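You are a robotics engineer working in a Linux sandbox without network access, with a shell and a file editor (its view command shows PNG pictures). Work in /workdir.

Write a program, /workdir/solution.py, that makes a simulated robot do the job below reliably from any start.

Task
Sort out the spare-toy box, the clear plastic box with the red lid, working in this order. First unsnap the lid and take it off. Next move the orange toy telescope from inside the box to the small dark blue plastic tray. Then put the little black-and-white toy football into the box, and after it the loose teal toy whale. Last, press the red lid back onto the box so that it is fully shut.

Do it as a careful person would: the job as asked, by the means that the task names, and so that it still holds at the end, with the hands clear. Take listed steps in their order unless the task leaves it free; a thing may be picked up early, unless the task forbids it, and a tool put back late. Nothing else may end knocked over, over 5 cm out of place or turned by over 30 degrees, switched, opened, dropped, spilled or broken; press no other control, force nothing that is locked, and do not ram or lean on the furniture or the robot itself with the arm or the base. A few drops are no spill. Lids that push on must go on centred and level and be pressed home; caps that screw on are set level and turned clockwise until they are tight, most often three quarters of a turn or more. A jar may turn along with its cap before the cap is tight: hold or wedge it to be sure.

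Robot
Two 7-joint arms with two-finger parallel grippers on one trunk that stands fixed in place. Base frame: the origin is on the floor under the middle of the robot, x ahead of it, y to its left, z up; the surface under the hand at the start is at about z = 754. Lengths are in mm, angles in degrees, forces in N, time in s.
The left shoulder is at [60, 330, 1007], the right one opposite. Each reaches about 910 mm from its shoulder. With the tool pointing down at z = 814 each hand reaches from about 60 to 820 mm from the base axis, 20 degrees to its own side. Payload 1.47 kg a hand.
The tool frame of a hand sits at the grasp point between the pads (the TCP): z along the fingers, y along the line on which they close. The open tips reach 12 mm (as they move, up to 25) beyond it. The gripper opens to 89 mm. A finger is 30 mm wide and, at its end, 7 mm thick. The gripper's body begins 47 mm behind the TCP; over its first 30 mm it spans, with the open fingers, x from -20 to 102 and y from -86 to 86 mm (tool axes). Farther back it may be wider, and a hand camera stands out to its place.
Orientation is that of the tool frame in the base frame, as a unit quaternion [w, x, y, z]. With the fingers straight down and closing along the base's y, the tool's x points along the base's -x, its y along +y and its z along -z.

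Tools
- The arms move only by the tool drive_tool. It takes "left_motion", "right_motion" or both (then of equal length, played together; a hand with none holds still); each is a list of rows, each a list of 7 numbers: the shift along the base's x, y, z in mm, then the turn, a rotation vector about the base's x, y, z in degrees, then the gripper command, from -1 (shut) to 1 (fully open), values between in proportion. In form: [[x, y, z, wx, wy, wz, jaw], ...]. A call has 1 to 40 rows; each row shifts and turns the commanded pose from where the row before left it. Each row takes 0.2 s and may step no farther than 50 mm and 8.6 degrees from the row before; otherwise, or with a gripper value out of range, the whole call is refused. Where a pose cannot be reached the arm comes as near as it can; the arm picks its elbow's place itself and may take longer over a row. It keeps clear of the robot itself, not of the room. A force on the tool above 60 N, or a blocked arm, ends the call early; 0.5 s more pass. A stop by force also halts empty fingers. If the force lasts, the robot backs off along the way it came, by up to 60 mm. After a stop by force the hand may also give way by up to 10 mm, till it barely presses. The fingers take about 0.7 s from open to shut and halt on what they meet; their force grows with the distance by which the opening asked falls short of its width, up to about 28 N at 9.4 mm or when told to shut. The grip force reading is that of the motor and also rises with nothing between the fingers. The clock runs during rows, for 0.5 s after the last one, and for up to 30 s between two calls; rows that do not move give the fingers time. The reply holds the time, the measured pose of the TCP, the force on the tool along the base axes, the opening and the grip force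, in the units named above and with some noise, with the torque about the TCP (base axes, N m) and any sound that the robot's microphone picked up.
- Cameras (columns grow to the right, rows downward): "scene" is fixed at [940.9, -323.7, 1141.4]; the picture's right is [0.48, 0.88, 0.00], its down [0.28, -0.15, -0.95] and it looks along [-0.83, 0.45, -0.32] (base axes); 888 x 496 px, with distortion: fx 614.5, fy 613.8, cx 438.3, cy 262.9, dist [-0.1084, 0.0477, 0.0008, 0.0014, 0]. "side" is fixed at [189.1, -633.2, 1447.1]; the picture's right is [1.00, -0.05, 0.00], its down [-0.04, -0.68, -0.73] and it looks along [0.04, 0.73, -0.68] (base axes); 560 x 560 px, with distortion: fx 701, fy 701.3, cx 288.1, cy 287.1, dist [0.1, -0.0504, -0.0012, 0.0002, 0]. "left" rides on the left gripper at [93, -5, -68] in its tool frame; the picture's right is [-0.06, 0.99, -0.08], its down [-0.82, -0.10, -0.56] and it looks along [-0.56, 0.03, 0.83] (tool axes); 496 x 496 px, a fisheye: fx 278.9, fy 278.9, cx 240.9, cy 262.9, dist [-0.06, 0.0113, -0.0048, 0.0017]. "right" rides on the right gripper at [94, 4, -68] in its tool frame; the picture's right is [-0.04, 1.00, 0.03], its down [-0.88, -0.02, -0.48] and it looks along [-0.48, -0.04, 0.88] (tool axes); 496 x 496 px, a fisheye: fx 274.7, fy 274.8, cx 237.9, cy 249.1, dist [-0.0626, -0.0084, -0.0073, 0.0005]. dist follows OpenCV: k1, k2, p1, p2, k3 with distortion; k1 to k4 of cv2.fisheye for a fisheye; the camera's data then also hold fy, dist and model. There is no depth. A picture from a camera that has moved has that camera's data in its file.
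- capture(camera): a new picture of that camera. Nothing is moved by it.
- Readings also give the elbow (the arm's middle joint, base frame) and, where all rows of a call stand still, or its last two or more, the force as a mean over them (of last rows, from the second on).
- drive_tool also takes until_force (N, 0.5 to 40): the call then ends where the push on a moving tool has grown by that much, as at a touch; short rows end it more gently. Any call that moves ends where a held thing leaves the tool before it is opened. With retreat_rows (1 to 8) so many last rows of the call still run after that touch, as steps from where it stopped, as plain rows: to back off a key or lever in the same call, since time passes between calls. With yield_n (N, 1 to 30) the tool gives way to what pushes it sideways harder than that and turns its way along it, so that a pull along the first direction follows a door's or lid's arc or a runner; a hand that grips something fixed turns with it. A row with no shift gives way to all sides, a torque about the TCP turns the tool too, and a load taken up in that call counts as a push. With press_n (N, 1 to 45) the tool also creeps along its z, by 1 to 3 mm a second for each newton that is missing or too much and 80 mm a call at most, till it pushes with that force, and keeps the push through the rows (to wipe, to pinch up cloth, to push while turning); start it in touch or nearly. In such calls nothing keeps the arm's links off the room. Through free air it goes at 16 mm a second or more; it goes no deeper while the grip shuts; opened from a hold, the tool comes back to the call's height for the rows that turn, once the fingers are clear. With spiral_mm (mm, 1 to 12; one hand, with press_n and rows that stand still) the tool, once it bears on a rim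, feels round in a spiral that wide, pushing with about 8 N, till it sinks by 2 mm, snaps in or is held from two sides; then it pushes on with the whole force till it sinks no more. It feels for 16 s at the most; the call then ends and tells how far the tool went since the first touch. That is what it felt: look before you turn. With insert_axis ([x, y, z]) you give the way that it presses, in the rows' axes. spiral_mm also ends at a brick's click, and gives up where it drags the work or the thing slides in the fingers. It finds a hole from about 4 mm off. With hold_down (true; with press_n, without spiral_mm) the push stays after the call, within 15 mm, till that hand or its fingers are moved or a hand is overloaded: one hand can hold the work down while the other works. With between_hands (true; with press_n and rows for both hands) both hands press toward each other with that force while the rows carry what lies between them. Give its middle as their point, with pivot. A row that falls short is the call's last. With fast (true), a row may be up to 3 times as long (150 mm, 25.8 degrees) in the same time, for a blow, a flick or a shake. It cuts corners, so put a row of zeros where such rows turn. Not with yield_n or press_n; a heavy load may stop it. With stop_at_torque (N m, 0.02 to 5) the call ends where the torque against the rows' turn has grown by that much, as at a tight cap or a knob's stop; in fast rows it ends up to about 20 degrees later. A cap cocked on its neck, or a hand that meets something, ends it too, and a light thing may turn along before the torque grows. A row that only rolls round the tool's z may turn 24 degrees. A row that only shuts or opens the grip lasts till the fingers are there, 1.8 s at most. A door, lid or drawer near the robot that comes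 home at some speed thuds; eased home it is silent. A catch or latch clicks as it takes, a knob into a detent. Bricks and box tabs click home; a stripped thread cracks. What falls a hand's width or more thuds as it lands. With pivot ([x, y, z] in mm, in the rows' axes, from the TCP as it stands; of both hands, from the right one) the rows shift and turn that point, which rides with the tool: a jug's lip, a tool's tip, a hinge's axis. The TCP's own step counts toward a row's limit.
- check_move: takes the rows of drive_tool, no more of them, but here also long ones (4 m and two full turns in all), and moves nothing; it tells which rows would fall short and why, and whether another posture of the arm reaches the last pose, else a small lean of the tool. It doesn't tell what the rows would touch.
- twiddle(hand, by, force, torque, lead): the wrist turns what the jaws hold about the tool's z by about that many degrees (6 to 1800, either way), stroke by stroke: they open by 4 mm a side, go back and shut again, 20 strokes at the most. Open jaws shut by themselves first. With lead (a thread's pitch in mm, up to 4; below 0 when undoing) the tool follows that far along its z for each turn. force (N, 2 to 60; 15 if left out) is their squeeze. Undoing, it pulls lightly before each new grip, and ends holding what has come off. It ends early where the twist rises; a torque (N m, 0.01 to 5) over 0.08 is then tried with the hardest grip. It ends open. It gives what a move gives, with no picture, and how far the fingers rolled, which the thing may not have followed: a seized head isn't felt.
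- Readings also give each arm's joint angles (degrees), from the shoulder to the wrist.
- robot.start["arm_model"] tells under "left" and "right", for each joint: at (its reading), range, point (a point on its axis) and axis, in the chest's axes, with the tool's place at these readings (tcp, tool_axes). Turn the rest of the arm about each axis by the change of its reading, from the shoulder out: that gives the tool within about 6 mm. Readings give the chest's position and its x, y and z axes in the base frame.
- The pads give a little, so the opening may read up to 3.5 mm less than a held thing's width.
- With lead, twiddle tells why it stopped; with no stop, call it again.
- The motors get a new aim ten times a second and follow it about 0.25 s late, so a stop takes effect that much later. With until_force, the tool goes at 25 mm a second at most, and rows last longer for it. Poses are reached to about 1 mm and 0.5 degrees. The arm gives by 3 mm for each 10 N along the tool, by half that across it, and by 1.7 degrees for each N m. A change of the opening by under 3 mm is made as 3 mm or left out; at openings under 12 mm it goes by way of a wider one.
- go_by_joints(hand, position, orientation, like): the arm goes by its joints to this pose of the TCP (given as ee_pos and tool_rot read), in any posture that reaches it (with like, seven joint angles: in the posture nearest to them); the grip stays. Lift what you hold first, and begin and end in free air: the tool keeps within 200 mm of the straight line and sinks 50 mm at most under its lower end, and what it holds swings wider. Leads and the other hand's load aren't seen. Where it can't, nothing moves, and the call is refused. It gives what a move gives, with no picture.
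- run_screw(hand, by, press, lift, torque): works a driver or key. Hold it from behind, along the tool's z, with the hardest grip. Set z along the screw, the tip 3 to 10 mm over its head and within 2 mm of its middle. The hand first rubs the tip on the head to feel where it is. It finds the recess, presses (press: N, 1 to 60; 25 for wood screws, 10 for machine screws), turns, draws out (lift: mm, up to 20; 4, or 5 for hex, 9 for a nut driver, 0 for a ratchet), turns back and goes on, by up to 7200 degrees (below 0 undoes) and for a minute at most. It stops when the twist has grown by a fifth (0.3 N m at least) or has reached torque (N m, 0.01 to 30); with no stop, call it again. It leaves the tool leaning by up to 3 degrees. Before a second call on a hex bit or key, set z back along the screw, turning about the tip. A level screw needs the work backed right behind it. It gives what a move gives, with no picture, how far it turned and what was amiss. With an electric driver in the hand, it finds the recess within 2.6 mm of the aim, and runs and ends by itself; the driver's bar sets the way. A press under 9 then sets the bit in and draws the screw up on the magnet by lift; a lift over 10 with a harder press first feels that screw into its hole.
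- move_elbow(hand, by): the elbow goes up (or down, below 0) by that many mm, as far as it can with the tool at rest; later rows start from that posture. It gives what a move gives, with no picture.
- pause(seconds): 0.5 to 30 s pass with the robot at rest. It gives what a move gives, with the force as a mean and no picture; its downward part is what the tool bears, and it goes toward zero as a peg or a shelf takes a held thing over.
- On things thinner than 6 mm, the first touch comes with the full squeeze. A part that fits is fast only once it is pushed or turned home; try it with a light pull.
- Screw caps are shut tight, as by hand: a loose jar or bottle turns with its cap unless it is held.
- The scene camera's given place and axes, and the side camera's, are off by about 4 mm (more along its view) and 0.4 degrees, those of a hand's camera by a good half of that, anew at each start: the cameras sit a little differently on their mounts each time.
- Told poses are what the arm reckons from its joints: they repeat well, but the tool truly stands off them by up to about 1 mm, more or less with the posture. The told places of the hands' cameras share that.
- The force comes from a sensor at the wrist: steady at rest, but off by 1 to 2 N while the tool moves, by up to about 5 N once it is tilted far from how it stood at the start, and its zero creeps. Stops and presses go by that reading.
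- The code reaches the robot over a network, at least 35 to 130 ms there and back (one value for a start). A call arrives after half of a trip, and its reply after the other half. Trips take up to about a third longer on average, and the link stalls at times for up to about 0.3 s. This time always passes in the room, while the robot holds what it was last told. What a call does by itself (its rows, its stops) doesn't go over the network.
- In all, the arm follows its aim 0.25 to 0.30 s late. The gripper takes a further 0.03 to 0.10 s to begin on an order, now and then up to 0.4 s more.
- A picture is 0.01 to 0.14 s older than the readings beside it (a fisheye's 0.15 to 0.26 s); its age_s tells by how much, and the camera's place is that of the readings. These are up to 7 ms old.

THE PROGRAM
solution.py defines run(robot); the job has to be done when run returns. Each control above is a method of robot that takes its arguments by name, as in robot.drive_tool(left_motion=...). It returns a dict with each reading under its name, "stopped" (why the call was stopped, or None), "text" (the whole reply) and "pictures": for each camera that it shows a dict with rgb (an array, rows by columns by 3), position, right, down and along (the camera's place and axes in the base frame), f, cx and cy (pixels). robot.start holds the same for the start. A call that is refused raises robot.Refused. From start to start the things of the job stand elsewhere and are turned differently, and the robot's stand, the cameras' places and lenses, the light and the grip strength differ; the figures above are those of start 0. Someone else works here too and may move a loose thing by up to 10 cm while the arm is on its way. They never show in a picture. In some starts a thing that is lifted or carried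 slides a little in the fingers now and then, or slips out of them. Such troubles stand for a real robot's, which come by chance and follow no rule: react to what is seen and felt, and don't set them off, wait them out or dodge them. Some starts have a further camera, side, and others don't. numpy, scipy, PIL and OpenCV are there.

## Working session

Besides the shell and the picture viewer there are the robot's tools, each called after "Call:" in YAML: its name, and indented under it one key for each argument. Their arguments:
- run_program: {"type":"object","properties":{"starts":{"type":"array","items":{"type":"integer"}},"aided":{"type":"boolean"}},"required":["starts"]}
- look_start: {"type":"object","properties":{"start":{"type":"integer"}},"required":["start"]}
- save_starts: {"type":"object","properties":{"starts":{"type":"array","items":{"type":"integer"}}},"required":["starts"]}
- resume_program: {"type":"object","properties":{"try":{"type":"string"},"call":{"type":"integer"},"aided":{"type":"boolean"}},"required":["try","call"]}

Start 0 reads:
time_s: 0.0
left_ee_pos: [448.9, 289.5, 1031.4]
left_tool_rot: [0.0, 0.0, 1.0, 0.0]
left_contact_force: [0.0, 0.0, 0.0]
left_torque: [0.0, 0.0, 0.0]
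left_gripper_width: 88.8
left_grip_force: 0.1
left_joint angles: [64.7, -27.7, -48.3, 122.8, -20.8, 77.4, -155.4]
left_elbow: [49.9, 442.1, 1282.9]
right_ee_pos: [377.9, -103.4, 1130.8]
right_tool_rot: [0.0, 0.0, 1.0, 0.0]
right_contact_force: [0.0, 0.0, 0.0]
right_torque: [0.0, 0.0, 0.0]
right_gripper_width: 88.8
right_grip_force: 0.1
right_joint angles: [50.4, -16.2, -12.2, 106.2, -3.4, 89.5, -141.3]
right_elbow: [47.9, -362.0, 1303.0]
chest position: [-0.1, -0.0, 1007.1]
chest axes: [[1.0, 0.0, 0.0], [0.0, 1.0, 0.0], [0.0, 0.0, 1.0]]
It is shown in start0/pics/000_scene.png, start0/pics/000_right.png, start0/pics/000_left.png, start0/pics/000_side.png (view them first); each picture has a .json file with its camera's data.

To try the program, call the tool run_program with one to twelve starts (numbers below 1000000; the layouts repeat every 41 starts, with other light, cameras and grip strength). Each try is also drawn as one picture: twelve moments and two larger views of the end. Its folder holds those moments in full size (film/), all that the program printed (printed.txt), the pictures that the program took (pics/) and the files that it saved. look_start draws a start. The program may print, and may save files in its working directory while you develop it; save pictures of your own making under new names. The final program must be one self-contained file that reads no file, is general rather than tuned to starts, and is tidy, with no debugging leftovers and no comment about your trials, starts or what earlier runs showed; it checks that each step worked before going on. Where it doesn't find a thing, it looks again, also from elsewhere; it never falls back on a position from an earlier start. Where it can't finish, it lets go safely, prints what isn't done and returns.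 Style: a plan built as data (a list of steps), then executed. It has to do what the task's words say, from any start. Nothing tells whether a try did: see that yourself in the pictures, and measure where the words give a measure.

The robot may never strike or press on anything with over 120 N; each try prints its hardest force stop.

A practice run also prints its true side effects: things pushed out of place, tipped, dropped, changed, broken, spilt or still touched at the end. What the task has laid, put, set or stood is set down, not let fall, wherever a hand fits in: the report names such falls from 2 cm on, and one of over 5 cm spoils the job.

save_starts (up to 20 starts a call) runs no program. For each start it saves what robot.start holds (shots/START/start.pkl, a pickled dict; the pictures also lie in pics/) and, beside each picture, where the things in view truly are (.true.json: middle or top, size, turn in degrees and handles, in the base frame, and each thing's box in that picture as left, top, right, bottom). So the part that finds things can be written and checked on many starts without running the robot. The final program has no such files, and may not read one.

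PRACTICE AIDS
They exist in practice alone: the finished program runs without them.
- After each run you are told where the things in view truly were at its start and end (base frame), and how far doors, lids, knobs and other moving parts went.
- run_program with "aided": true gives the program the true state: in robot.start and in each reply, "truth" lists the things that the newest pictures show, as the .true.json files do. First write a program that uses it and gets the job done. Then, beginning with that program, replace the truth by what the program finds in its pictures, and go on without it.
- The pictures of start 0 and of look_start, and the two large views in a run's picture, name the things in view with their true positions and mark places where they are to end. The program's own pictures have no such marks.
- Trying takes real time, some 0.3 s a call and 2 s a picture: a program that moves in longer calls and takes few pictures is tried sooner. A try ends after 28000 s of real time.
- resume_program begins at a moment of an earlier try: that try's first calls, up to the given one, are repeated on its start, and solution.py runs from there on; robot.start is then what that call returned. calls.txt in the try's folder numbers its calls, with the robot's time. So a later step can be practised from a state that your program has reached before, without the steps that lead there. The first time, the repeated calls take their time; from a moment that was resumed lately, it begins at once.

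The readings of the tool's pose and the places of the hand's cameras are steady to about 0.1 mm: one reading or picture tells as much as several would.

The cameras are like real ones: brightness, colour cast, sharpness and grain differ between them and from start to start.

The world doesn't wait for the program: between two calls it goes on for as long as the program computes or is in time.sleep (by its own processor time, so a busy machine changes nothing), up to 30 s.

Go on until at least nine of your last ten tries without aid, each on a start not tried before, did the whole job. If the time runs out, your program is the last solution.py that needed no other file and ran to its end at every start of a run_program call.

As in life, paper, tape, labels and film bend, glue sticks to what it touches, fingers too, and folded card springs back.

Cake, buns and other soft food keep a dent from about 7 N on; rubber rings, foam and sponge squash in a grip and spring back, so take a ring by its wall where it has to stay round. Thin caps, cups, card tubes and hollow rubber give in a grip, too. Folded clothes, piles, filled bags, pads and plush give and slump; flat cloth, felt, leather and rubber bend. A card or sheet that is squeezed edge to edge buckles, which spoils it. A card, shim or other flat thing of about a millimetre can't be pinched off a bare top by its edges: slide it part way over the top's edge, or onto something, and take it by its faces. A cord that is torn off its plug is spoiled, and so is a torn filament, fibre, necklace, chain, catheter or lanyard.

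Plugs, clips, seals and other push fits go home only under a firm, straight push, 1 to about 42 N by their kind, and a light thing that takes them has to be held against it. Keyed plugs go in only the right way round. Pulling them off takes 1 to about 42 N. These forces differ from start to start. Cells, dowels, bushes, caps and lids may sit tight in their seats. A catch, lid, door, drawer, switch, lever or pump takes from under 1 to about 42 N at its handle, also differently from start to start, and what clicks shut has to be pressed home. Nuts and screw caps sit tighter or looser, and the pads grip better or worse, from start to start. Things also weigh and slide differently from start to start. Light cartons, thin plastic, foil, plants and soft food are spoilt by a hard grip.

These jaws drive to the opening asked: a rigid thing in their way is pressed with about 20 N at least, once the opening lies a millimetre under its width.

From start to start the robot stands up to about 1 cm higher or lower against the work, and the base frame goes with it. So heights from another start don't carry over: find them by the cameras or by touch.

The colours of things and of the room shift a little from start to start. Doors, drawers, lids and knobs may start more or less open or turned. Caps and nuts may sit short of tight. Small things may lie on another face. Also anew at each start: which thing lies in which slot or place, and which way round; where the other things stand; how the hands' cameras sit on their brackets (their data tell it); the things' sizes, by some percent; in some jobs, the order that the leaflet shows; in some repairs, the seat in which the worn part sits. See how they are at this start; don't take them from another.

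```bash
cd /workdir && ls -laR . | head -50 && cat start0/pics/*.json; nproc; free -g; python3 -c "import cv2, scipy, numpy; print(cv2.__version__, scipy.__version__, numpy.__version__)"; pip list 2>/dev/null
```

```text
.:
total 16
drwxr-xr-x  4 agent agent 4096 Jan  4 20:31 .
drwxr-xr-x 22 root  root  4096 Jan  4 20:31 ..
drwxr-xr-x  2 agent agent 4096 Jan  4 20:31 pics
drwxr-xr-x  3 agent agent 4096 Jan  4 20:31 start0

./pics:
total 8
drwxr-xr-x 2 agent agent 4096 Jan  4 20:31 .
drwxr-xr-x 4 agent agent 4096 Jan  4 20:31 ..

./start0:
total 12
drwxr-xr-x 3 agent agent 4096 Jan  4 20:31 .
drwxr-xr-x 4 agent agent 4096 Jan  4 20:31 ..
drwxr-xr-x 2 agent agent 4096 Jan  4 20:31 pics

./start0/pics:
total 1796
drwxr-xr-x 2 agent agent   4096 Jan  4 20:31 .
drwxr-xr-x 3 agent agent   4096 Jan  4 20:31 ..
-rw-r--r-- 1 agent agent    268 Jan  1  1970 000_left.json
-rw-r--r-- 1 agent agent 393691 Jan  1  1970 000_left.png
-rw-r--r-- 1 agent agent    274 Jan  1  1970 000_right.json
-rw-r--r-- 1 agent agent 371642 Jan  1  1970 000_right.png
-rw-r--r-- 1 agent agent    272 Jan  1  1970 000_scene.json
-rw-r--r-- 1 agent agent 563329 Jan  1  1970 000_scene.png
-rw-r--r-- 1 agent agent    269 Jan  1  1970 000_side.json
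-rw-r--r-- 1 agent agent 478745 Jan  1  1970 000_side.png
{"position": [354.9, 285.0, 1100.8], "right": [0.0626, 0.9948, 0.08], "down": [0.8247, -0.0967, 0.5572], "along": [0.562, 0.0311, -0.8265], "f": 278.9, "cx": 240.9, "cy": 262.9, "fy": 278.9, "dist": [-0.06, 0.0113, -0.0048, 0.0017], "model": "fisheye", "age_s": 0.217}{"position": [284.5, -101.1, 1199.2], "right": [0.0376, 0.999, -0.025], "down": [0.8765, -0.021, 0.4808], "along": [0.4798, -0.0401, -0.8765], "f": 274.7, "cx": 237.9, "cy": 249.1, "fy": 274.8, "dist": [-0.0626, -0.0084, -0.0073, 0.0005], "model": "fisheye", "age_s": 0.175}{"position": [940.9, -323.7, 1141.4], "right": [0.4787, 0.878, 0.0], "down": [0.2766, -0.1508, -0.9491], "along": [-0.8333, 0.4544, -0.315], "f": 614.5, "cx": 438.3, "cy": 262.9, "fy": 613.8, "dist": [-0.1084, 0.0477, 0.0008, 0.0014, 0], "model": "radial", "age_s": 0.033}{"position": [189.1, -633.2, 1447.1], "right": [0.9985, -0.0546, 0.0], "down": [-0.037, -0.678, -0.7341], "along": [0.0401, 0.733, -0.679], "f": 701.0, "cx": 288.1, "cy": 287.1, "fy": 701.3, "dist": [0.1, -0.0504, -0.0012, 0.0002, 0], "model": "radial", "age_s": 0.034}2
               total        used        free      shared  buff/cache   available
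Mem:               3           0           3           0           0           3
Swap:              0           0           0
4.12.0 1.16.1 2.3.5
```

View /workdir/start0/pics/000_scene.png

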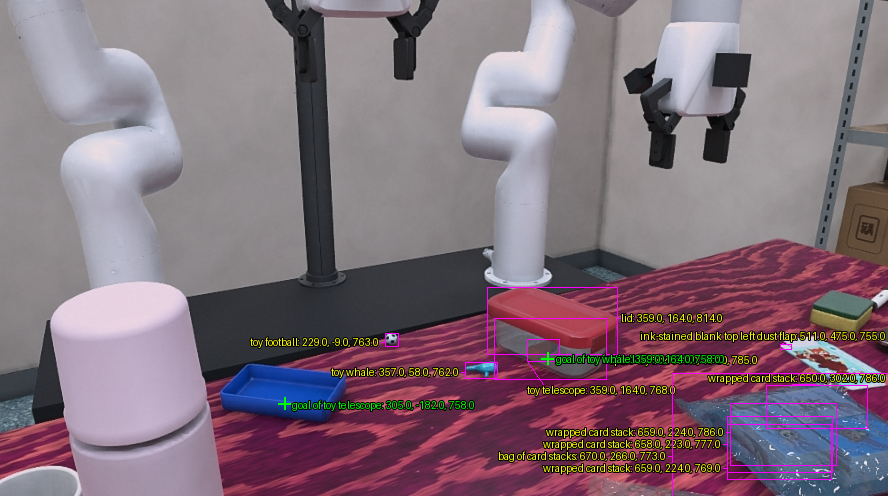

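View /workdir/start0/pics/000_right.png

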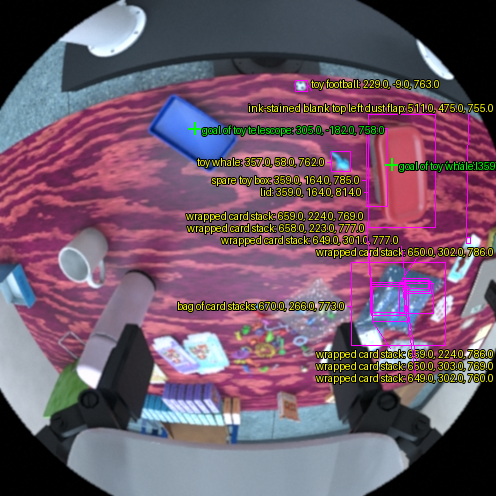

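View /workdir/start0/pics/000_left.png

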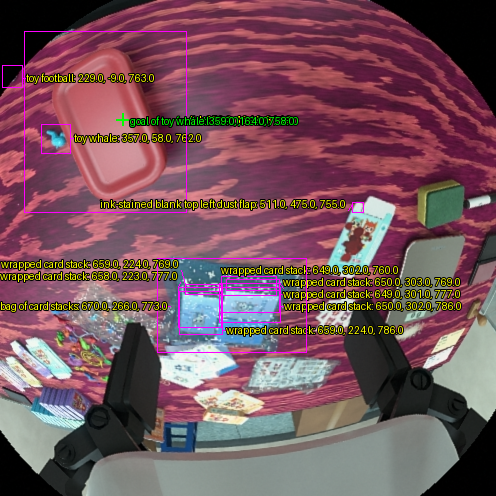

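View /workdir/start0/pics/000_side.png

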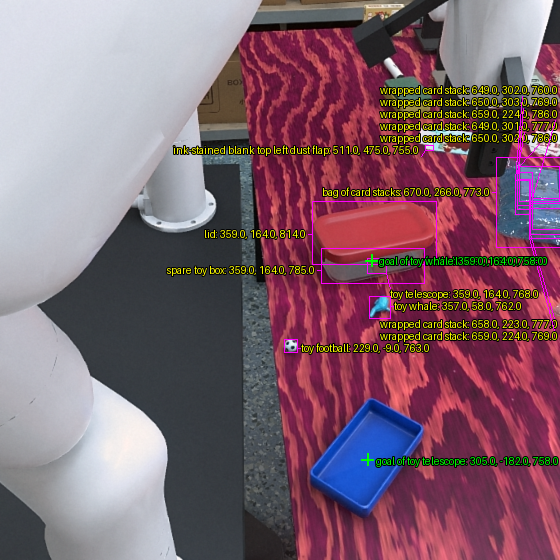

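Call:
save_starts:
  starts: [0,1,2,3,4,5,6,7,8,9,10,11,12,13,14,15,16,17,18,19]

```text
shots/0: start.pkl, pics/000_scene.true.json, pics/000_right.true.json, pics/000_left.true.json, pics/000_side.true.json
shots/1: start.pkl, pics/000_scene.true.json, pics/000_right.true.json, pics/000_left.true.json, pics/000_side.true.json
shots/2: start.pkl, pics/000_scene.true.json, pics/000_right.true.json, pics/000_left.true.json, pics/000_side.true.json
shots/3: start.pkl, pics/000_scene.true.json, pics/000_right.true.json, pics/000_left.true.json, pics/000_side.true.json
shots/4: start.pkl, pics/000_scene.true.json, pics/000_right.true.json, pics/000_left.true.json, pics/000_side.true.json
shots/5: start.pkl, pics/000_scene.true.json, pics/000_right.true.json, pics/000_left.true.json, pics/000_side.true.json
shots/6: start.pkl, pics/000_scene.true.json, pics/000_right.true.json, pics/000_left.true.json, pics/000_side.true.json
shots/7: start.pkl, pics/000_scene.true.json, pics/000_right.true.json, pics/000_left.true.json, pics/000_side.true.json
shots/8: start.pkl, pics/000_scene.true.json, pics/000_right.true.json, pics/000_left.true.json, pics/000_side.true.json
shots/9: start.pkl, pics/000_scene.true.json, pics/000_right.true.json, pics/000_left.true.json, pics/000_side.true.json
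shots/10: start.pkl, pics/000_scene.true.json, pics/000_right.true.json, pics/000_left.true.json, pics/000_side.true.json
shots/11: start.pkl, pics/000_scene.true.json, pics/000_right.true.json, pics/000_left.true.json, pics/000_side.true.json
shots/12: start.pkl, pics/000_scene.true.json, pics/000_right.true.json, pics/000_left.true.json, pics/000_side.true.json
shots/13: start.pkl, pics/000_scene.true.json, pics/000_right.true.json, pics/000_left.true.json, pics/000_side.true.json
shots/14: start.pkl, pics/000_scene.true.json, pics/000_right.true.json, pics/000_left.true.json, pics/000_side.true.json
shots/15: start.pkl, pics/000_scene.true.json, pics/000_right.true.json, pics/000_left.true.json, pics/000_side.true.json
shots/16: start.pkl, pics/000_scene.true.json, pics/000_right.true.json, pics/000_left.true.json, pics/000_side.true.json
shots/17: start.pkl, pics/000_scene.true.json, pics/000_right.true.json, pics/000_left.true.json, pics/000_side.true.json
shots/18: start.pkl, pics/000_scene.true.json, pics/000_right.true.json, pics/000_left.true.json, pics/000_side.true.json
shots/19: start.pkl, pics/000_scene.true.json, pics/000_right.true.json, pics/000_left.true.json, pics/000_side.true.json
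```

```bash
cd /workdir && ls -R shots/0; cat shots/0/pics/000_scene.true.json; echo; python3 -c "
import pickle
d=pickle.load(open('shots/0/start.pkl','rb'))
for k,v in d.items():
    if k=='pictures':
        for c,p in v.items(): print(c,{a:(b if a!='rgb' else b.shape) for a,b in p.items()})
    else: print(k,repr(v))
"
```

```text
shots/0:
pics
start.pkl

shots/0/pics:
000_left.json
000_left.png
000_left.true.json
000_right.json
000_right.png
000_right.true.json
000_scene.json
000_scene.png
000_scene.true.json
000_side.json
000_side.png
000_side.true.json
{"time_s": 0.0, "things": [{"name": "spare toy box", "centre": [359.0, 164.0, 785.0], "size": [162.0, 90.0, 61.0], "yaw": -166.0, "tilt": 0, "foot_top_z": [754.0, 815.0], "box": [494, 318, 606, 379]}, {"name": "toy telescope", "centre": [359.0, 164.0, 768.0], "size": [66.0, 21.0, 20.0], "yaw": 104.0, "tilt": 0, "foot_top_z": [758.0, 778.0], "box": [527, 339, 559, 361]}, {"name": "toy tray", "top": [305.0, -182.0, 758.0], "size": [125.0, 69.0], "yaw": -130.0}, {"name": "toy football", "centre": [229.0, -9.0, 763.0], "size": [17.0, 17.0, 17.0], "yaw": 17.0, "tilt": 0, "foot_top_z": [754.0, 772.0], "box": [385, 333, 398, 346]}, {"name": "spares box", "top": [359.0, 164.0, 758.0], "size": [130.0, 58.0], "yaw": -166.0}, {"name": "toy whale", "centre": [357.0, 58.0, 762.0], "size": [25.0, 39.0, 15.0], "yaw": -35.0, "tilt": 0, "foot_top_z": [754.0, 770.0], "box": [465, 362, 497, 378]}, {"name": "lid", "centre": [359.0, 164.0, 814.0], "size": [170.0, 98.0, 17.0], "yaw": -166.0, "tilt": 0, "foot_top_z": [805.0, 822.0], "box": [487, 287, 617, 354]}, {"name": "wrapped card stack", "centre": [650.0, 302.0, 786.0], "size": [57.0, 82.0, 8.0], "yaw": 164.0, "tilt": 1, "foot_top_z": [781.0, 791.0], "box": [766, 385, 867, 428]}, {"name":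 "wrapped card stack", "centre": [649.0, 301.0, 777.0], "size": [57.0, 82.0, 8.0], "yaw": 165.0, "tilt": 1, "foot_top_z": [773.0, 782.0]}, {"name": "wrapped card stack", "centre": [659.0, 224.0, 786.0], "size": [57.0, 82.0, 8.0], "yaw": -106.0, "tilt": 0, "foot_top_z": [781.0, 790.0], "box": [730, 403, 836, 465]}, {"name": "wrapped card stack", "centre": [650.0, 303.0, 769.0], "size": [57.0, 82.0, 8.0], "yaw": 164.0, "tilt": 1, "foot_top_z": [764.0, 774.0]}, {"name": "wrapped card stack", "centre": [658.0, 223.0, 777.0], "size": [57.0, 82.0, 8.0], "yaw": -105.0, "tilt": 0, "foot_top_z": [773.0, 782.0], "box": [727, 416, 832, 472]}, {"name": "wrapped card stack", "centre": [649.0, 302.0, 760.0], "size": [57.0, 82.0, 8.0], "yaw": 165.0, "tilt": 1, "foot_top_z": [756.0, 765.0]}, {"name": "ink-stained blank top left dust flap", "centre": [511.0, 475.0, 755.0], "handles": [[505.0, 477.0, 755.0]], "moves": "turns", "axis": [0.31, 0.95, -0.05], "pivot": [518.0, 473.0, 756.0], "now": -0.0, "shut_open": [-30.0, 110.0], "box": [780, 344, 791, 349]}, {"name": "bag of card stacks", "centre": [670.0, 266.0, 773.0], "corners": [[555.0, 185.0, 782.0], [728.0, 137.0, 782.0], [783.0, 348.0, 785.0], [616.0, 393.0, 787.0]], "top_z": 794.0, "box": [672, 373, 915, 514]}, {"name": "wrapped card stack", "centre": [659.0, 224.0, 769.0], "size": [57.0, 82.0, 8.0], "yaw": -106.0, "tilt": 0, "foot_top_z": [765.0, 773.0], "box": [727, 424, 831, 479]}]}
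stopped None
text 'time_s: 0.0\nleft_ee_pos: [448.9, 289.5, 1031.4]\nleft_tool_rot: [0.0, 0.0, 1.0, 0.0]\nleft_contact_force: [0.0, 0.0, 0.0]\nleft_torque: [0.0, 0.0, 0.0]\nleft_gripper_width: 88.8\nleft_grip_force: 0.1\nleft_joint angles: [64.7, -27.7, -48.3, 122.8, -20.8, 77.4, -155.4]\nleft_elbow: [49.9, 442.1, 1282.9]\nright_ee_pos: [377.9, -103.4, 1130.8]\nright_tool_rot: [0.0, 0.0, 1.0, 0.0]\nright_contact_force: [0.0, 0.0, 0.0]\nright_torque: [0.0, 0.0, 0.0]\nright_gripper_width: 88.8\nright_grip_force: 0.1\nright_joint angles: [50.4, -16.2, -12.2, 106.2, -3.4, 89.5, -141.3]\nright_elbow: [47.9, -362.0, 1303.0]\nchest position: [-0.1, -0.0, 1007.1]\nchest axes: [[1.0, 0.0, 0.0], [0.0, 1.0, 0.0], [0.0, 0.0, 1.0]]'
time_s 0.0
left_ee_pos [448.9, 289.5, 1031.4]
left_tool_rot [0.0, 0.0, 1.0, 0.0]
left_contact_force [0.0, 0.0, 0.0]
left_torque [0.0, 0.0, 0.0]
left_gripper_width 88.8
left_grip_force 0.1
left_joint angles [64.7, -27.7, -48.3, 122.8, -20.8, 77.4, -155.4]
left_elbow [49.9, 442.1, 1282.9]
right_ee_pos [377.9, -103.4, 1130.8]
right_tool_rot [0.0, 0.0, 1.0, 0.0]
right_contact_force [0.0, 0.0, 0.0]
right_torque [0.0, 0.0, 0.0]
right_gripper_width 88.8
right_grip_force 0.1
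right_joint angles [50.4, -16.2, -12.2, 106.2, -3.4, 89.5, -141.3]
right_elbow [47.9, -362.0, 1303.0]
chest position [-0.1, -0.0, 1007.1]
chest axes [[1.0, 0.0, 0.0], [0.0, 1.0, 0.0], [0.0, 0.0, 1.0]]
scene {'position': array([ 940.9, -323.7, 1141.4]), 'right': array([0.4787, 0.878 , 0.    ]), 'down': array([ 0.2766, -0.1508, -0.9491]), 'along': array([-0.8333,  0.4544, -0.315 ]), 'f': 614.5, 'cx': 438.3, 'cy': 262.9, 'fy': 613.8, 'dist': array([-0.1084,  0.0477,  0.0008,  0.0014,  0.    ]), 'model': 'radial', 'age_s': 0.033, 'rgb': (496, 888, 3)}
right {'position': array([ 284.5, -101.1, 1199.2]), 'right': array([ 0.0376,  0.999 , -0.025 ]), 'down': array([ 0.8765, -0.021 ,  0.4808]), 'along': array([ 0.4798, -0.0401, -0.8765]), 'f': 274.7, 'cx': 237.9, 'cy': 249.1, 'fy': 274.8, 'dist': array([-0.0626, -0.0084, -0.0073,  0.0005]), 'model': 'fisheye', 'age_s': 0.175, 'rgb': (496, 496, 3)}
left {'position': array([ 354.9,  285. , 1100.8]), 'right': array([0.0626, 0.9948, 0.08  ]), 'down': array([ 0.8247, -0.0967,  0.5572]), 'along': array([ 0.562 ,  0.0311, -0.8265]), 'f': 278.9, 'cx': 240.9, 'cy': 262.9, 'fy': 278.9, 'dist': array([-0.06  ,  0.0113, -0.0048,  0.0017]), 'model': 'fisheye', 'age_s': 0.217, 'rgb': (496, 496, 3)}
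side {'position': array([ 189.1, -633.2, 1447.1]), 'right': array([ 0.9985, -0.0546,  0.    ]), 'down': array([-0.037 , -0.678 , -0.7341]), 'along': array([ 0.0401,  0.733 , -0.679 ]), 'f': 701.0, 'cx': 288.1, 'cy': 287.1, 'fy': 701.3, 'dist': array([ 0.1   , -0.0504, -0.0012,  0.0002,  0.    ]), 'model': 'radial', 'age_s': 0.034, 'rgb': (560, 560, 3)}
arm_model {'left': {'at': [64.65, -27.74, -48.27, 122.82, -20.83, 77.35, -155.36], 'range': [[-175.0, 175.0], [-116.0, 118.0], [-175.0, 175.0], [-3.0, 181.0], [-175.0, 175.0], [-95.0, 178.0], [-175.0, 175.0]], 'point': [[60.0, 330.0, 0.0], [60.0, 330.0, 0.0], [1.6, 453.3, 259.3], [50.3, 442.1, 275.6], [379.9, 321.1, 271.2], [379.9, 321.1, 271.2], [448.9, 289.4, 174.1]], 'axis': [[0.0, 0.0, -1.0], [0.9037, 0.4281, 0.0], [0.1993, -0.4207, -0.885], [0.3189, 0.8818, -0.3474], [-0.8867, 0.407, 0.2192], [0.4171, 0.9089, -0.0004], [0.0004, 0.0003, 1.0]], 'slides': [False, False, False, False, False, False, False], 'tcp': [448.9, 289.4, 24.3], 'tool_axes': [[-1.0, 0.0002, 0.0004], [0.0002, 1.0, -0.0003], [-0.0004, -0.0003, -1.0]]}, 'right': {'at': [50.38, -16.19, -12.17, 106.25, -3.38, 89.54, -141.27], 'range': [[-175.0, 175.0], [-116.0, 118.0], [-175.0, 175.0], [-3.0, 181.0], [-175.0, 175.0], [-95.0, 178.0], [-175.0, 175.0]], 'point': [[60.0, -330.0, 0.0], [60.0, -330.0, 0.0], [7.9, -392.9, 281.4], [47.9, -362.0, 295.7], [318.4, -151.1, 370.6], [318.4, -151.1, 370.6], [377.8, -103.5, 273.7]], 'axis': [[0.0, 0.0, 1.0], [-0.7703, 0.6377, 0.0], [-0.1778, -0.2147, 0.9604], [-0.6239, 0.7793, 0.0588], [0.7804, 0.6253, -0.0071], [-0.6253, 0.7804, -0.0002], [0.0008, 0.0004, -1.0]], 'slides': [False, False, False, False, False, False, False], 'tcp': [377.9, -103.4, 123.9], 'tool_axes': [[-1.0, 0.0004, -0.0008], [0.0004, 1.0, 0.0004], [0.0008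, 0.0004, -1.0]]}}
```

Call:
save_starts:
  starts: [20,21,22,23,24,25,26,27,28,29]

```text
shots/20: start.pkl, pics/000_scene.true.json, pics/000_right.true.json, pics/000_left.true.json, pics/000_side.true.json
shots/21: start.pkl, pics/000_scene.true.json, pics/000_right.true.json, pics/000_left.true.json, pics/000_side.true.json
shots/22: start.pkl, pics/000_scene.true.json, pics/000_right.true.json, pics/000_left.true.json, pics/000_side.true.json
start 23: the simulator could not run this start; take another
shots/24: start.pkl, pics/000_scene.true.json, pics/000_right.true.json, pics/000_left.true.json, pics/000_side.true.json
shots/25: start.pkl, pics/000_scene.true.json, pics/000_right.true.json, pics/000_left.true.json, pics/000_side.true.json
shots/26: start.pkl, pics/000_scene.true.json, pics/000_right.true.json, pics/000_left.true.json, pics/000_side.true.json
start 27: the simulator could not run this start; take another
shots/28: start.pkl, pics/000_scene.true.json, pics/000_right.true.json, pics/000_left.true.json, pics/000_side.true.json
shots/29: start.pkl, pics/000_scene.true.json, pics/000_right.true.json, pics/000_left.true.json, pics/000_side.true.json
```

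```bash
cd /workdir && mkdir -p dev && cat > dev/common.py <<'E'
import pickle, json, glob, numpy as np, cv2
def load(s):
    d=pickle.load(open(f'/workdir/shots/{s}/start.pkl','rb'))
    T={}
    for f in glob.glob(f'/workdir/shots/{s}/pics/*.true.json'):
        for t in json.load(open(f))['things']:
            T.setdefault(t['name'],t)
    return d,T
E
cd dev; python3 -c "
from common import *
for s in range(30):
    d,T=load(s)
    print(s,list(d['pictures']),d['left_ee_pos'],d['right_ee_pos'],d['chest position'],d['pictures']['scene']['position'])
    for n in ['spare toy box','lid','toy telescope','toy tray','toy football','toy whale']:
        t=T.get(n)
        if t: print('    ',n,t.get('centre',t.get('top')),t['size'],t['yaw'],t.get('tilt'),t.get('foot_top_z'))
        else: print('    ',n,'MISSING')
    print('      ',[n for n in T if n not in ['spare toy box','lid','toy telescope','toy tray','toy football','toy whale','spares box','wrapped card stack','bag of card stacks']])
" | sed 's/\.0\b//g'
```

```text
0 ['scene', 'right', 'left', 'side'] [448.9, 289.5, 1031.4] [377.9, -103.4, 1130.8] [-0.1, -0, 1007.1] [ 940.9 -323.7 1141.4]
     spare toy box [359, 164, 785] [162, 90, 61] -166 0 [754, 815]
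     lid [359, 164, 814] [170, 98, 17] -166 0 [805, 822]
     toy telescope [359, 164, 768] [66, 21, 20] 104 0 [758, 778]
     toy tray [305, -182, 758] [125, 69] -130 None None
     toy football [229, -9, 763] [17, 17, 17] 17 0 [754, 772]
     toy whale [357, 58, 762] [25, 39, 15] -35 0 [754, 770]
       ['ink-stained blank top left dust flap']
1 ['scene', 'right', 'left', 'side'] [380.9, 263.2, 1097] [434.6, -161.5, 1060.8] [-0, 0, 1006.9] [ 143.3  762.9 1108.4]
     spare toy box [526, 190, 771] [162, 90, 61] 166 0 [740, 801]
     lid [526, 190, 800] [170, 98, 17] 166 0 [791, 808]
     toy telescope [526, 190, 754] [66, 21, 20] 76 0 [744, 764]
     toy tray [436, -129, 744] [134, 74] -153 None None
     toy football [402, 82, 749] [17, 17, 17] -24 0 [740, 757]
     toy whale [595, -188, 748] [25, 39, 15] 153 0 [740, 755]
       ['small tray', 'flask cup', 'vacuum flask', 'mug']
2 ['scene', 'right', 'left', 'side'] [382.6, 83.3, 1130.7] [479.9, -302.2, 1030.4] [0.2, -0.2, 1007] [ 812.4  390.8 1164. ]
     spare toy box [373, 51, 787] [162, 90, 61] 172 0 [757, 818]
     lid [373, 51, 816] [170, 98, 17] 172 0 [808, 825]
     toy telescope [373, 51, 771] [66, 21, 20] 82 0 [761, 781]
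     toy tray [257, -164, 761] [142, 79] -16 None None
     toy football [405, -202, 766] [17, 17, 17] 146 0 [757, 775]
     toy whale [372, -250, 765] [25, 39, 15] 163 0 [757, 772]
       ['flask cup', 'vacuum flask', 'toy spade', 'toy dinosaur', 'toy bear', 'toy horse', 'top green flat box blank top lid tab', 'mug']
3 ['scene', 'right', 'left', 'side'] [377.6, 103.8, 1099.6] [433.4, -361.3, 1087.5] [-0, -0.1, 1007.1] [  43.9 -830.  1112.8]
     spare toy box [434, 29, 789] [162, 90, 61] 177 0 [759, 819]
     lid [434, 29, 818] [170, 98, 17] 177 0 [810, 826]
     toy telescope [434, 29, 772] [66, 21, 20] 87 0 [763, 782]
     toy tray [308, -145, 762] [126, 69] -72 None None
     toy football [313, -262, 767] [17, 17, 17] 42 0 [759, 776]
     toy whale [335, -310, 766] [25, 39, 15] -164 0 [759, 774]
       ['flask cup', 'vacuum flask', 'mug', 'small tray', 'toy spade', 'toy dinosaur']
4 ['scene', 'right', 'left', 'side'] [359.1, 155.5, 1126.2] [354.6, -165.2, 1110.5] [-0, -0.1, 1007.1] [ 710.   570.2 1251.3]
     spare toy box [423, 85, 781] [162, 90, 61] -167 0 [751, 811]
     lid [423, 85, 810] [170, 98, 17] -167 0 [802, 819]
     toy telescope [423, 85, 765] [66, 21, 20] 103 0 [755, 775]
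     toy tray [463, -283, 755] [143, 79] -104 None None
     toy football [363, -61, 760] [17, 17, 17] -162 0 [751, 768]
     toy whale [496, -39, 758] [25, 39, 15] 84 0 [751, 766]
       ['small tray', 'flask cup']
5 ['scene', 'right', 'left', 'side'] [348.5, 178.5, 1129.3] [359.5, -156, 1123.3] [0, -0.2, 1007] [ 704.7 -674.  1143.6]
     spare toy box [442, 130, 786] [162, 90, 61] 157 0 [756, 817]
     lid [442, 130, 815] [170, 98, 17] 157 0 [807, 824]
     toy telescope [442, 130, 770] [66, 21, 20] 67 0 [760, 780]
     toy tray [346, -28, 760] [141, 78] -101 None None
     toy football [413, -213, 764] [17, 17, 17] -119 0 [756, 773]
     toy whale [416, -263, 764] [25, 39, 15] -74 0 [756, 771]
       ['small tray', 'flask cup']
6 ['scene', 'right', 'left', 'side'] [421.1, 191.3, 1040.2] [365.3, -141.2, 1117.2] [0.2, 0.1, 1007] [  14.4 -702.1 1102.2]
     spare toy box [442, 119, 789] [162, 90, 61] 173 0 [759, 819]
     lid [442, 119, 818] [170, 98, 17] 173 0 [810, 827]
     toy telescope [442, 119, 773] [66, 21, 20] 83 0 [763, 783]
     toy tray [360, -126, 763] [134, 74] 166 None None
     toy football [412, -257, 767] [17, 17, 17] -27 0 [759, 776]
     toy whale [517, -102, 766] [25, 39, 15] 149 0 [759, 774]
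       ['small tray', 'ink-stained blank top left dust flap', 'ink-stained blank top lid tab', 'ink-stained blank top lid']
7 ['scene', 'right', 'left', 'side'] [449.1, 111.9, 1031.8] [357.4, -294.2, 1104.1] [0.1, 0, 1007.1] [  -1.7 -777.4 1198.5]
     spare toy box [420, 45, 779] [162, 90, 61] 160 0 [748, 809]
     lid [420, 45, 808] [170, 98, 17] 160 0 [799, 816]
     toy telescope [420, 45, 762] [66, 21, 20] 70 0 [752, 772]
     toy tray [341, -220, 752] [128, 70] 2 None None
     toy football [472, -337, 757] [17, 17, 17] -124 0 [748, 765]
     toy whale [502, -215, 756] [25, 39, 15] 69 0 [748, 763]
       ['small tray', 'ink-stained blank top left dust flap']
8 ['scene', 'right', 'left', 'side'] [382.2, 260.8, 1124.8] [447.9, -116.5, 1041.2] [-0.2, -0.3, 1007.1] [1128.1  145.6 1164.4]
     spare toy box [402, 179, 780] [162, 90, 61] -160 0 [750, 810]
     lid [402, 179, 809] [170, 98, 17] -160 0 [801, 817]
     toy telescope [402, 179, 764] [66, 21, 20] 110 0 [754, 773]
     toy tray [511, -179, 754] [129, 72] 159 None None
     toy football [375, -222, 758] [17, 17, 17] 40 0 [750, 766]
     toy whale [418, 69, 757] [25, 39, 15] 155 0 [750, 765]
       ['flask cup', 'small tray', 'vacuum flask', 'mug', 'toy spade', 'toy dinosaur', 'toy bear', 'toy fish']
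9 ['scene', 'right', 'left', 'side'] [347.1, 182.1, 1126.9] [378.6, -99.2, 1127.1] [-0, 0.1, 1007] [ 314.5 -767.  1086.1]
     spare toy box [570, 208, 784] [162, 90, 61] 169 0 [754, 814]
     lid [570, 208, 813] [170, 98, 17] 169 0 [805, 822]
     toy telescope [570, 208, 768] [66, 21, 20] 79 0 [758, 778]
     toy tray [438, -201, 758] [129, 71] 72 None None
     toy football [635, -174, 762] [17, 17, 17] -66 0 [754, 771]
     toy whale [571, -52, 761] [25, 39, 15] -113 0 [754, 769]
       ['small tray']
10 ['scene', 'right', 'left', 'side'] [376.4, 269.5, 1068.9] [497.5, -56.1, 1103.1] [-0.1, -0, 1006.9] [ 467.  -695.2 1239.2]
     spare toy box [450, 174, 787] [162, 90, 61] -176 0 [757, 818]
     lid [450, 174, 816] [170, 98, 17] -176 0 [808, 825]
     toy telescope [450, 174, 771] [66, 21, 20] 94 0 [761, 781]
     toy tray [532, 37, 761] [129, 71] -153 None None
     toy football [357, 92, 765] [17, 17, 17] 88 0 [757, 774]
     toy whale [561, -154, 765] [25, 39, 15] 32 0 [757, 772]
       ['small tray', 'flask cup', 'ink-stained blank top left dust flap', 'ink-stained blank top lid tab', 'ink-stained blank top lid', 'ink-stained blank top right dust flap', 'toy spade', 'ink-stained blank front panel', 'toy dinosaur']
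11 ['scene', 'right', 'left', 'side'] [407.3, 220.2, 1067.6] [361.2, -150.6, 1093.8] [0.1, -0.2, 1007.1] [ 822.5  503.8 1219. ]
     spare toy box [411, 112, 789] [162, 90, 61] 164 0 [759, 820]
     lid [411, 112, 818] [170, 98, 17] 164 0 [810, 827]
     toy telescope [411, 112, 773] [66, 21, 20] 74 0 [763, 783]
     toy tray [364, -82, 763] [137, 76] 28 None None
     toy football [464, -164, 767] [17, 17, 17] -152 0 [759, 776]
     toy whale [479, -62, 767] [25, 39, 15] 56 0 [759, 774]
       ['small tray', 'flask cup', 'vacuum flask', 'ink-stained blank top left dust flap', 'ink-stained blank top lid tab', 'ink-stained blank top lid', 'ink-stained blank top right dust flap']
12 ['scene', 'right', 'left', 'side'] [418.9, 301.7, 1049.7] [369.3, -130.2, 1095.1] [0, 0.1, 1006.9] [ 727.6 -597.6 1187.1]
     spare toy box [412, 164, 780] [162, 90, 61] 170 0 [750, 811]
     lid [412, 164, 809] [170, 98, 17] 170 0 [801, 818]
     toy telescope [412, 164, 764] [66, 21, 20] 80 0 [754, 774]
     toy tray [403, -178, 754] [127, 70] 168 None None
     toy football [363, 49, 758] [17, 17, 17] -143 0 [750, 767]
     toy whale [422, -64, 758] [25, 39, 15] -157 0 [750, 765]
       ['small tray', 'ink-stained blank top lid tab', 'ink-stained blank top right dust flap', 'ink-stained blank top lid', 'ink-stained blank top left dust flap', 'ink-stained blank side panel', 'ink-stained blank front panel']
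13 ['scene', 'right', 'left', 'side'] [382.4, 83, 1061.3] [455.6, -389.4, 1037.8] [0.1, -0.3, 1007] [ 730.8  472.  1052.7]
     spare toy box [392, 20, 779] [162, 90, 61] 166 0 [748, 809]
     lid [392, 20, 808] [170, 98, 17] 166 0 [799, 816]
     toy telescope [392, 20, 762] [66, 21, 20] 76 0 [752, 772]
     toy tray [248, -120, 753] [143, 79] -87 None None
     toy football [363, -220, 757] [17, 17, 17] 132 0 [748, 765]
     toy whale [386, -370, 756] [25, 39, 15] 91 0 [748, 763]
       ['flask cup', 'vacuum flask', 'mug', 'toy spade', 'small tray', 'top green flat box blank top lid tab', 'toy dinosaur', 'second-from-top green flat box blank top lid tab', 'top green flat box blank top right dust flap']
14 ['scene', 'right', 'left', 'side'] [330.6, 208.7, 1141.9] [380.6, -92.4, 1120.4] [0.1, -0, 1007.1] [ 320.  -825.4 1249.1]
     spare toy box [538, 184, 790] [162, 90, 61] 175 0 [760, 820]
     lid [538, 184, 819] [170, 98, 17] 175 0 [811, 828]
     toy telescope [538, 184, 774] [66, 21, 20] 85 0 [764, 784]
     toy tray [655, -163, 764] [144, 79] 132 None None
     toy football [403, -87, 768] [17, 17, 17] 165 0 [760, 777]
     toy whale [467, -33, 767] [25, 39, 15] 55 0 [760, 775]
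       []
15 ['scene', 'right', 'left', 'side'] [518.3, 341.7, 1093.8] [449.6, -110.2, 1030.7] [0.1, 0.1, 1007.1] [1129.8  -10.2 1172. ]
     spare toy box [428, 160, 787] [162, 90, 61] -158 0 [757, 818]
     lid [428, 160, 816] [170, 98, 17] -158 0 [808, 825]
     toy telescope [428, 160, 771] [66, 21, 20] 112 0 [761, 781]
     toy tray [376, -7, 761] [140, 77] 81 None None
     toy football [420, -222, 765] [17, 17, 17] -32 0 [757, 774]
     toy whale [465, 56, 765] [25, 39, 15] 25 0 [757, 772]
       ['flask cup', 'small tray', 'vacuum flask', 'ink-stained blank top left dust flap', 'ink-stained blank top lid tab', 'ink-stained blank top lid', 'ink-stained blank barcode panel']
16 ['scene', 'right', 'left', 'side'] [358.9, 156.6, 1135] [409.7, -215.2, 1081.7] [-0.1, -0, 1007.1] [ 125.2  654.1 1193.9]
     spare toy box [433, 154, 789] [162, 90, 61] 168 0 [759, 819]
     lid [433, 154, 818] [170, 98, 17] 168 0 [810, 826]
     toy telescope [433, 154, 772] [66, 21, 20] 78 0 [763, 782]
     toy tray [357, -125, 763] [134, 74] -90 None None
     toy football [408, -269, 767] [17, 17, 17] -131 0 [759, 775]
     toy whale [479, -182, 766] [25, 39, 15] 150 0 [759, 774]
       ['small tray', 'mug', 'flask cup', 'vacuum flask']
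17 ['scene', 'right', 'left', 'side'] [366.5, 137.6, 1083.1] [448.6, -207.6, 1060.2] [-0.1, -0.2, 1007.1] [ 893.5 -558.8 1073.3]
     spare toy box [445, 163, 784] [162, 90, 61] 171 0 [753, 814]
     lid [445, 163, 813] [170, 98, 17] 171 0 [804, 821]
     toy telescope [445, 163, 767] [66, 21, 20] 81 0 [757, 777]
     toy tray [363, -221, 757] [131, 73] -78 None None
     toy football [498, -251, 762] [17, 17, 17] 137 0 [753, 770]
     toy whale [549, -40, 761] [25, 39, 15] 3 0 [753, 768]
       ['small tray', 'flask cup', 'vacuum flask', 'mug', 'toy spade']
18 ['scene', 'right', 'left', 'side'] [366.7, 137.4, 1130.4] [354.1, -167.2, 1109.3] [0.2, 0.1, 1007] [ 338.3  705.3 1222.6]
     spare toy box [426, 134, 781] [162, 90, 61] -167 0 [751, 811]
     lid [426, 134, 810] [170, 98, 17] -167 0 [802, 819]
     toy telescope [426, 134, 765] [66, 21, 20] 103 0 [755, 775]
     toy tray [482, -135, 755] [127, 70] -172 None None
     toy football [378, -238, 759] [17, 17, 17] -23 0 [751, 767]
     toy whale [311, -7, 758] [25, 39, 15] -29 0 [751, 766]
       ['flask cup', 'small tray', 'vacuum flask']
19 ['scene', 'right', 'left', 'side'] [380, 94, 1131.9] [388.5, -317, 1081] [0.2, -0.1, 1007.1] [ 684.3  472.4 1232.3]
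     spare toy box [392, 42, 782] [162, 90, 61] 167 0 [752, 812]
     lid [392, 42, 811] [170, 98, 17] 167 0 [803, 820]
     toy telescope [392, 42, 766] [66, 21, 20] 77 0 [756, 776]
     toy tray [301, -193, 756] [142, 78] -105 None None
     toy football [417, -177, 760] [17, 17, 17] 86 0 [752, 768]
     toy whale [393, -309, 759] [25, 39, 15] -160 0 [752, 767]
       ['flask cup', 'vacuum flask', 'small tray', 'mug', 'toy spade']
20 ['scene', 'right', 'left', 'side'] [419.6, 196.2, 1080.6] [376.1, -108, 1075.6] [0.1, -0.1, 1007] [ 125.9  686.7 1128.3]
     spare toy box [432, 127, 777] [162, 90, 61] -172 0 [747, 808]
     lid [432, 127, 806] [170, 98, 17] -172 0 [798, 815]
     toy telescope [432, 127, 761] [66, 21, 20] 98 0 [751, 771]
     toy tray [350, -16, 751] [144, 79] -97 None None
     toy football [461, -244, 756] [17, 17, 17] -30 0 [747, 764]
     toy whale [488, -114, 755] [25, 39, 15] -4 0 [747, 762]
       ['small tray', 'flask cup', 'vacuum flask', 'ink-stained blank top left dust flap']
21 ['scene', 'right', 'left', 'side'] [398.9, 234.2, 1053.9] [453.1, -93.7, 1050.7] [-0, 0.1, 1006.9] [ 789.2 -541.  1182.1]
     spare toy box [382, 174, 785] [162, 90, 61] -177 0 [755, 815]
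     lid [382, 174, 814] [170, 98, 17] -177 0 [806, 822]
     toy telescope [382, 174, 769] [66, 21, 20] 93 0 [759, 778]
     toy tray [335, -198, 759] [129, 71] 30 None None
     toy football [363, 101, 763] [17, 17, 17] -171 0 [755, 772]
     toy whale [373, -58, 762] [25, 39, 15] -71 0 [755, 770]
       ['small tray', 'flask cup', 'toy spade', 'toy dinosaur']
22 ['scene', 'right', 'left', 'side'] [381.1, 89.1, 1107.9] [500.7, -335.6, 1050.5] [0.1, 0, 1006.8] [ 523.3  580.5 1137.2]
     spare toy box [422, 33, 787] [162, 90, 61] 163 0 [756, 817]
     lid [422, 33, 816] [170, 98, 17] 163 0 [807, 824]
     toy telescope [422, 33, 770] [66, 21, 20] 73 0 [760, 780]
     toy tray [339, -289, 761] [143, 79] -21 None None
     toy football [480, -240, 765] [17, 17, 17] -168 0 [756, 773]
     toy whale [495, -148, 764] [25, 39, 15] 71 0 [756, 771]
       ['flask cup', 'vacuum flask', 'mug', 'small tray', 'toy spade', 'toy dinosaur', 'top green flat box blank top lid tab', 'toy bear']Traceback (most recent call last):
  File "<string>", line 4, in <module>
    d,T=load(s)
        ~~~~^^^
  File "/workdir/dev/common.py", line 3, in load
    d=pickle.load(open(f'/workdir/shots/{s}/start.pkl','rb'))
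                  ~~~~^^^^^^^^^^^^^^^^^^^^^^^^^^^^^^^^^^^^^^
FileNotFoundError: [Errno 2] No such file or directory: '/workdir/shots/23/start.pkl'
```

```bash
cd /workdir/dev; cat >> common.py <<'E'
S=[s for s in range(30) if s not in (23,27)]
def grid(ims,n):
    h=max(i.shape[0] for i in ims); w=max(i.shape[1] for i in ims)
    ims=[np.pad(i,((0,h-i.shape[0]),(0,w-i.shape[1]),(0,0))) for i in ims]
    while len(ims)%n: ims.append(np.zeros_like(ims[0]))
    return np.vstack([np.hstack(ims[i:i+n]) for i in range(0,len(ims),n)])
def save(n,im): cv2.imwrite('/workdir/dev/'+n,np.ascontiguousarray(im[...,::-1]))
def project(p,P):
    d=np.asarray(P,float)-p['position']
    x,y,z=d@p['right'],d@p['down'],d@p['along']
    k=p['dist']
    if p['model']=='fisheye':
        r=np.hypot(x,y); t=np.arctan2(r,z); t2=t*t
        s=t*(1+t2*(k[0]+t2*(k[1]+t2*(k[2]+t2*k[3]))))/np.maximum(r,1e-9)
        u,v=x*s,y*s; ok=t<1.15
    else:
        x=x/z;y=y/z;r2=x*x+y*y
        s=1+r2*(k[0]+r2*(k[1]+r2*k[4]))
        u=x*s+2*k[2]*x*y+k[3]*(r2+2*x*x); v=y*s+k[2]*(r2+2*y*y)+2*k[3]*x*y; ok=(z>0)&(r2<1.2)
    u=p['f']*u+p['cx']; v=p['fy']*v+p['cy']
    return np.where(ok,u,-1e3),np.where(ok,v,-1e3)
def ortho(p,z,x0,x1,y0,y1,res):
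    X,Y=np.meshgrid(np.arange(x0,x1,res),np.arange(y0,y1,res),indexing='ij')
    u,v=project(p,np.stack([X,Y,np.full(X.shape,z,float)],-1))
    return cv2.remap(p['rgb'],u.astype('f'),v.astype('f'),cv2.INTER_CUBIC)
E
python3 -c "
from common import *
ims=[]
for s in S[:12]:
    d,T=load(s)
    p=d['pictures']['scene']
    u,v=project(p,T['spare toy box']['centre'])
    ims.append(cv2.resize(cv2.getRectSubPix(p['rgb'],(220,150),(float(u),float(v))),None,fx=2.2,fy=2.2,interpolation=cv2.INTER_CUBIC))
save('a.png',grid(ims,3))
ims=[]
for s in S[1:7]:
    d,T=load(s)
    ims+= [d['pictures']['right']['rgb'],d['pictures']['left']['rgb']]
save('b.png',grid(ims,4))
"
```

```text
(no output)
```

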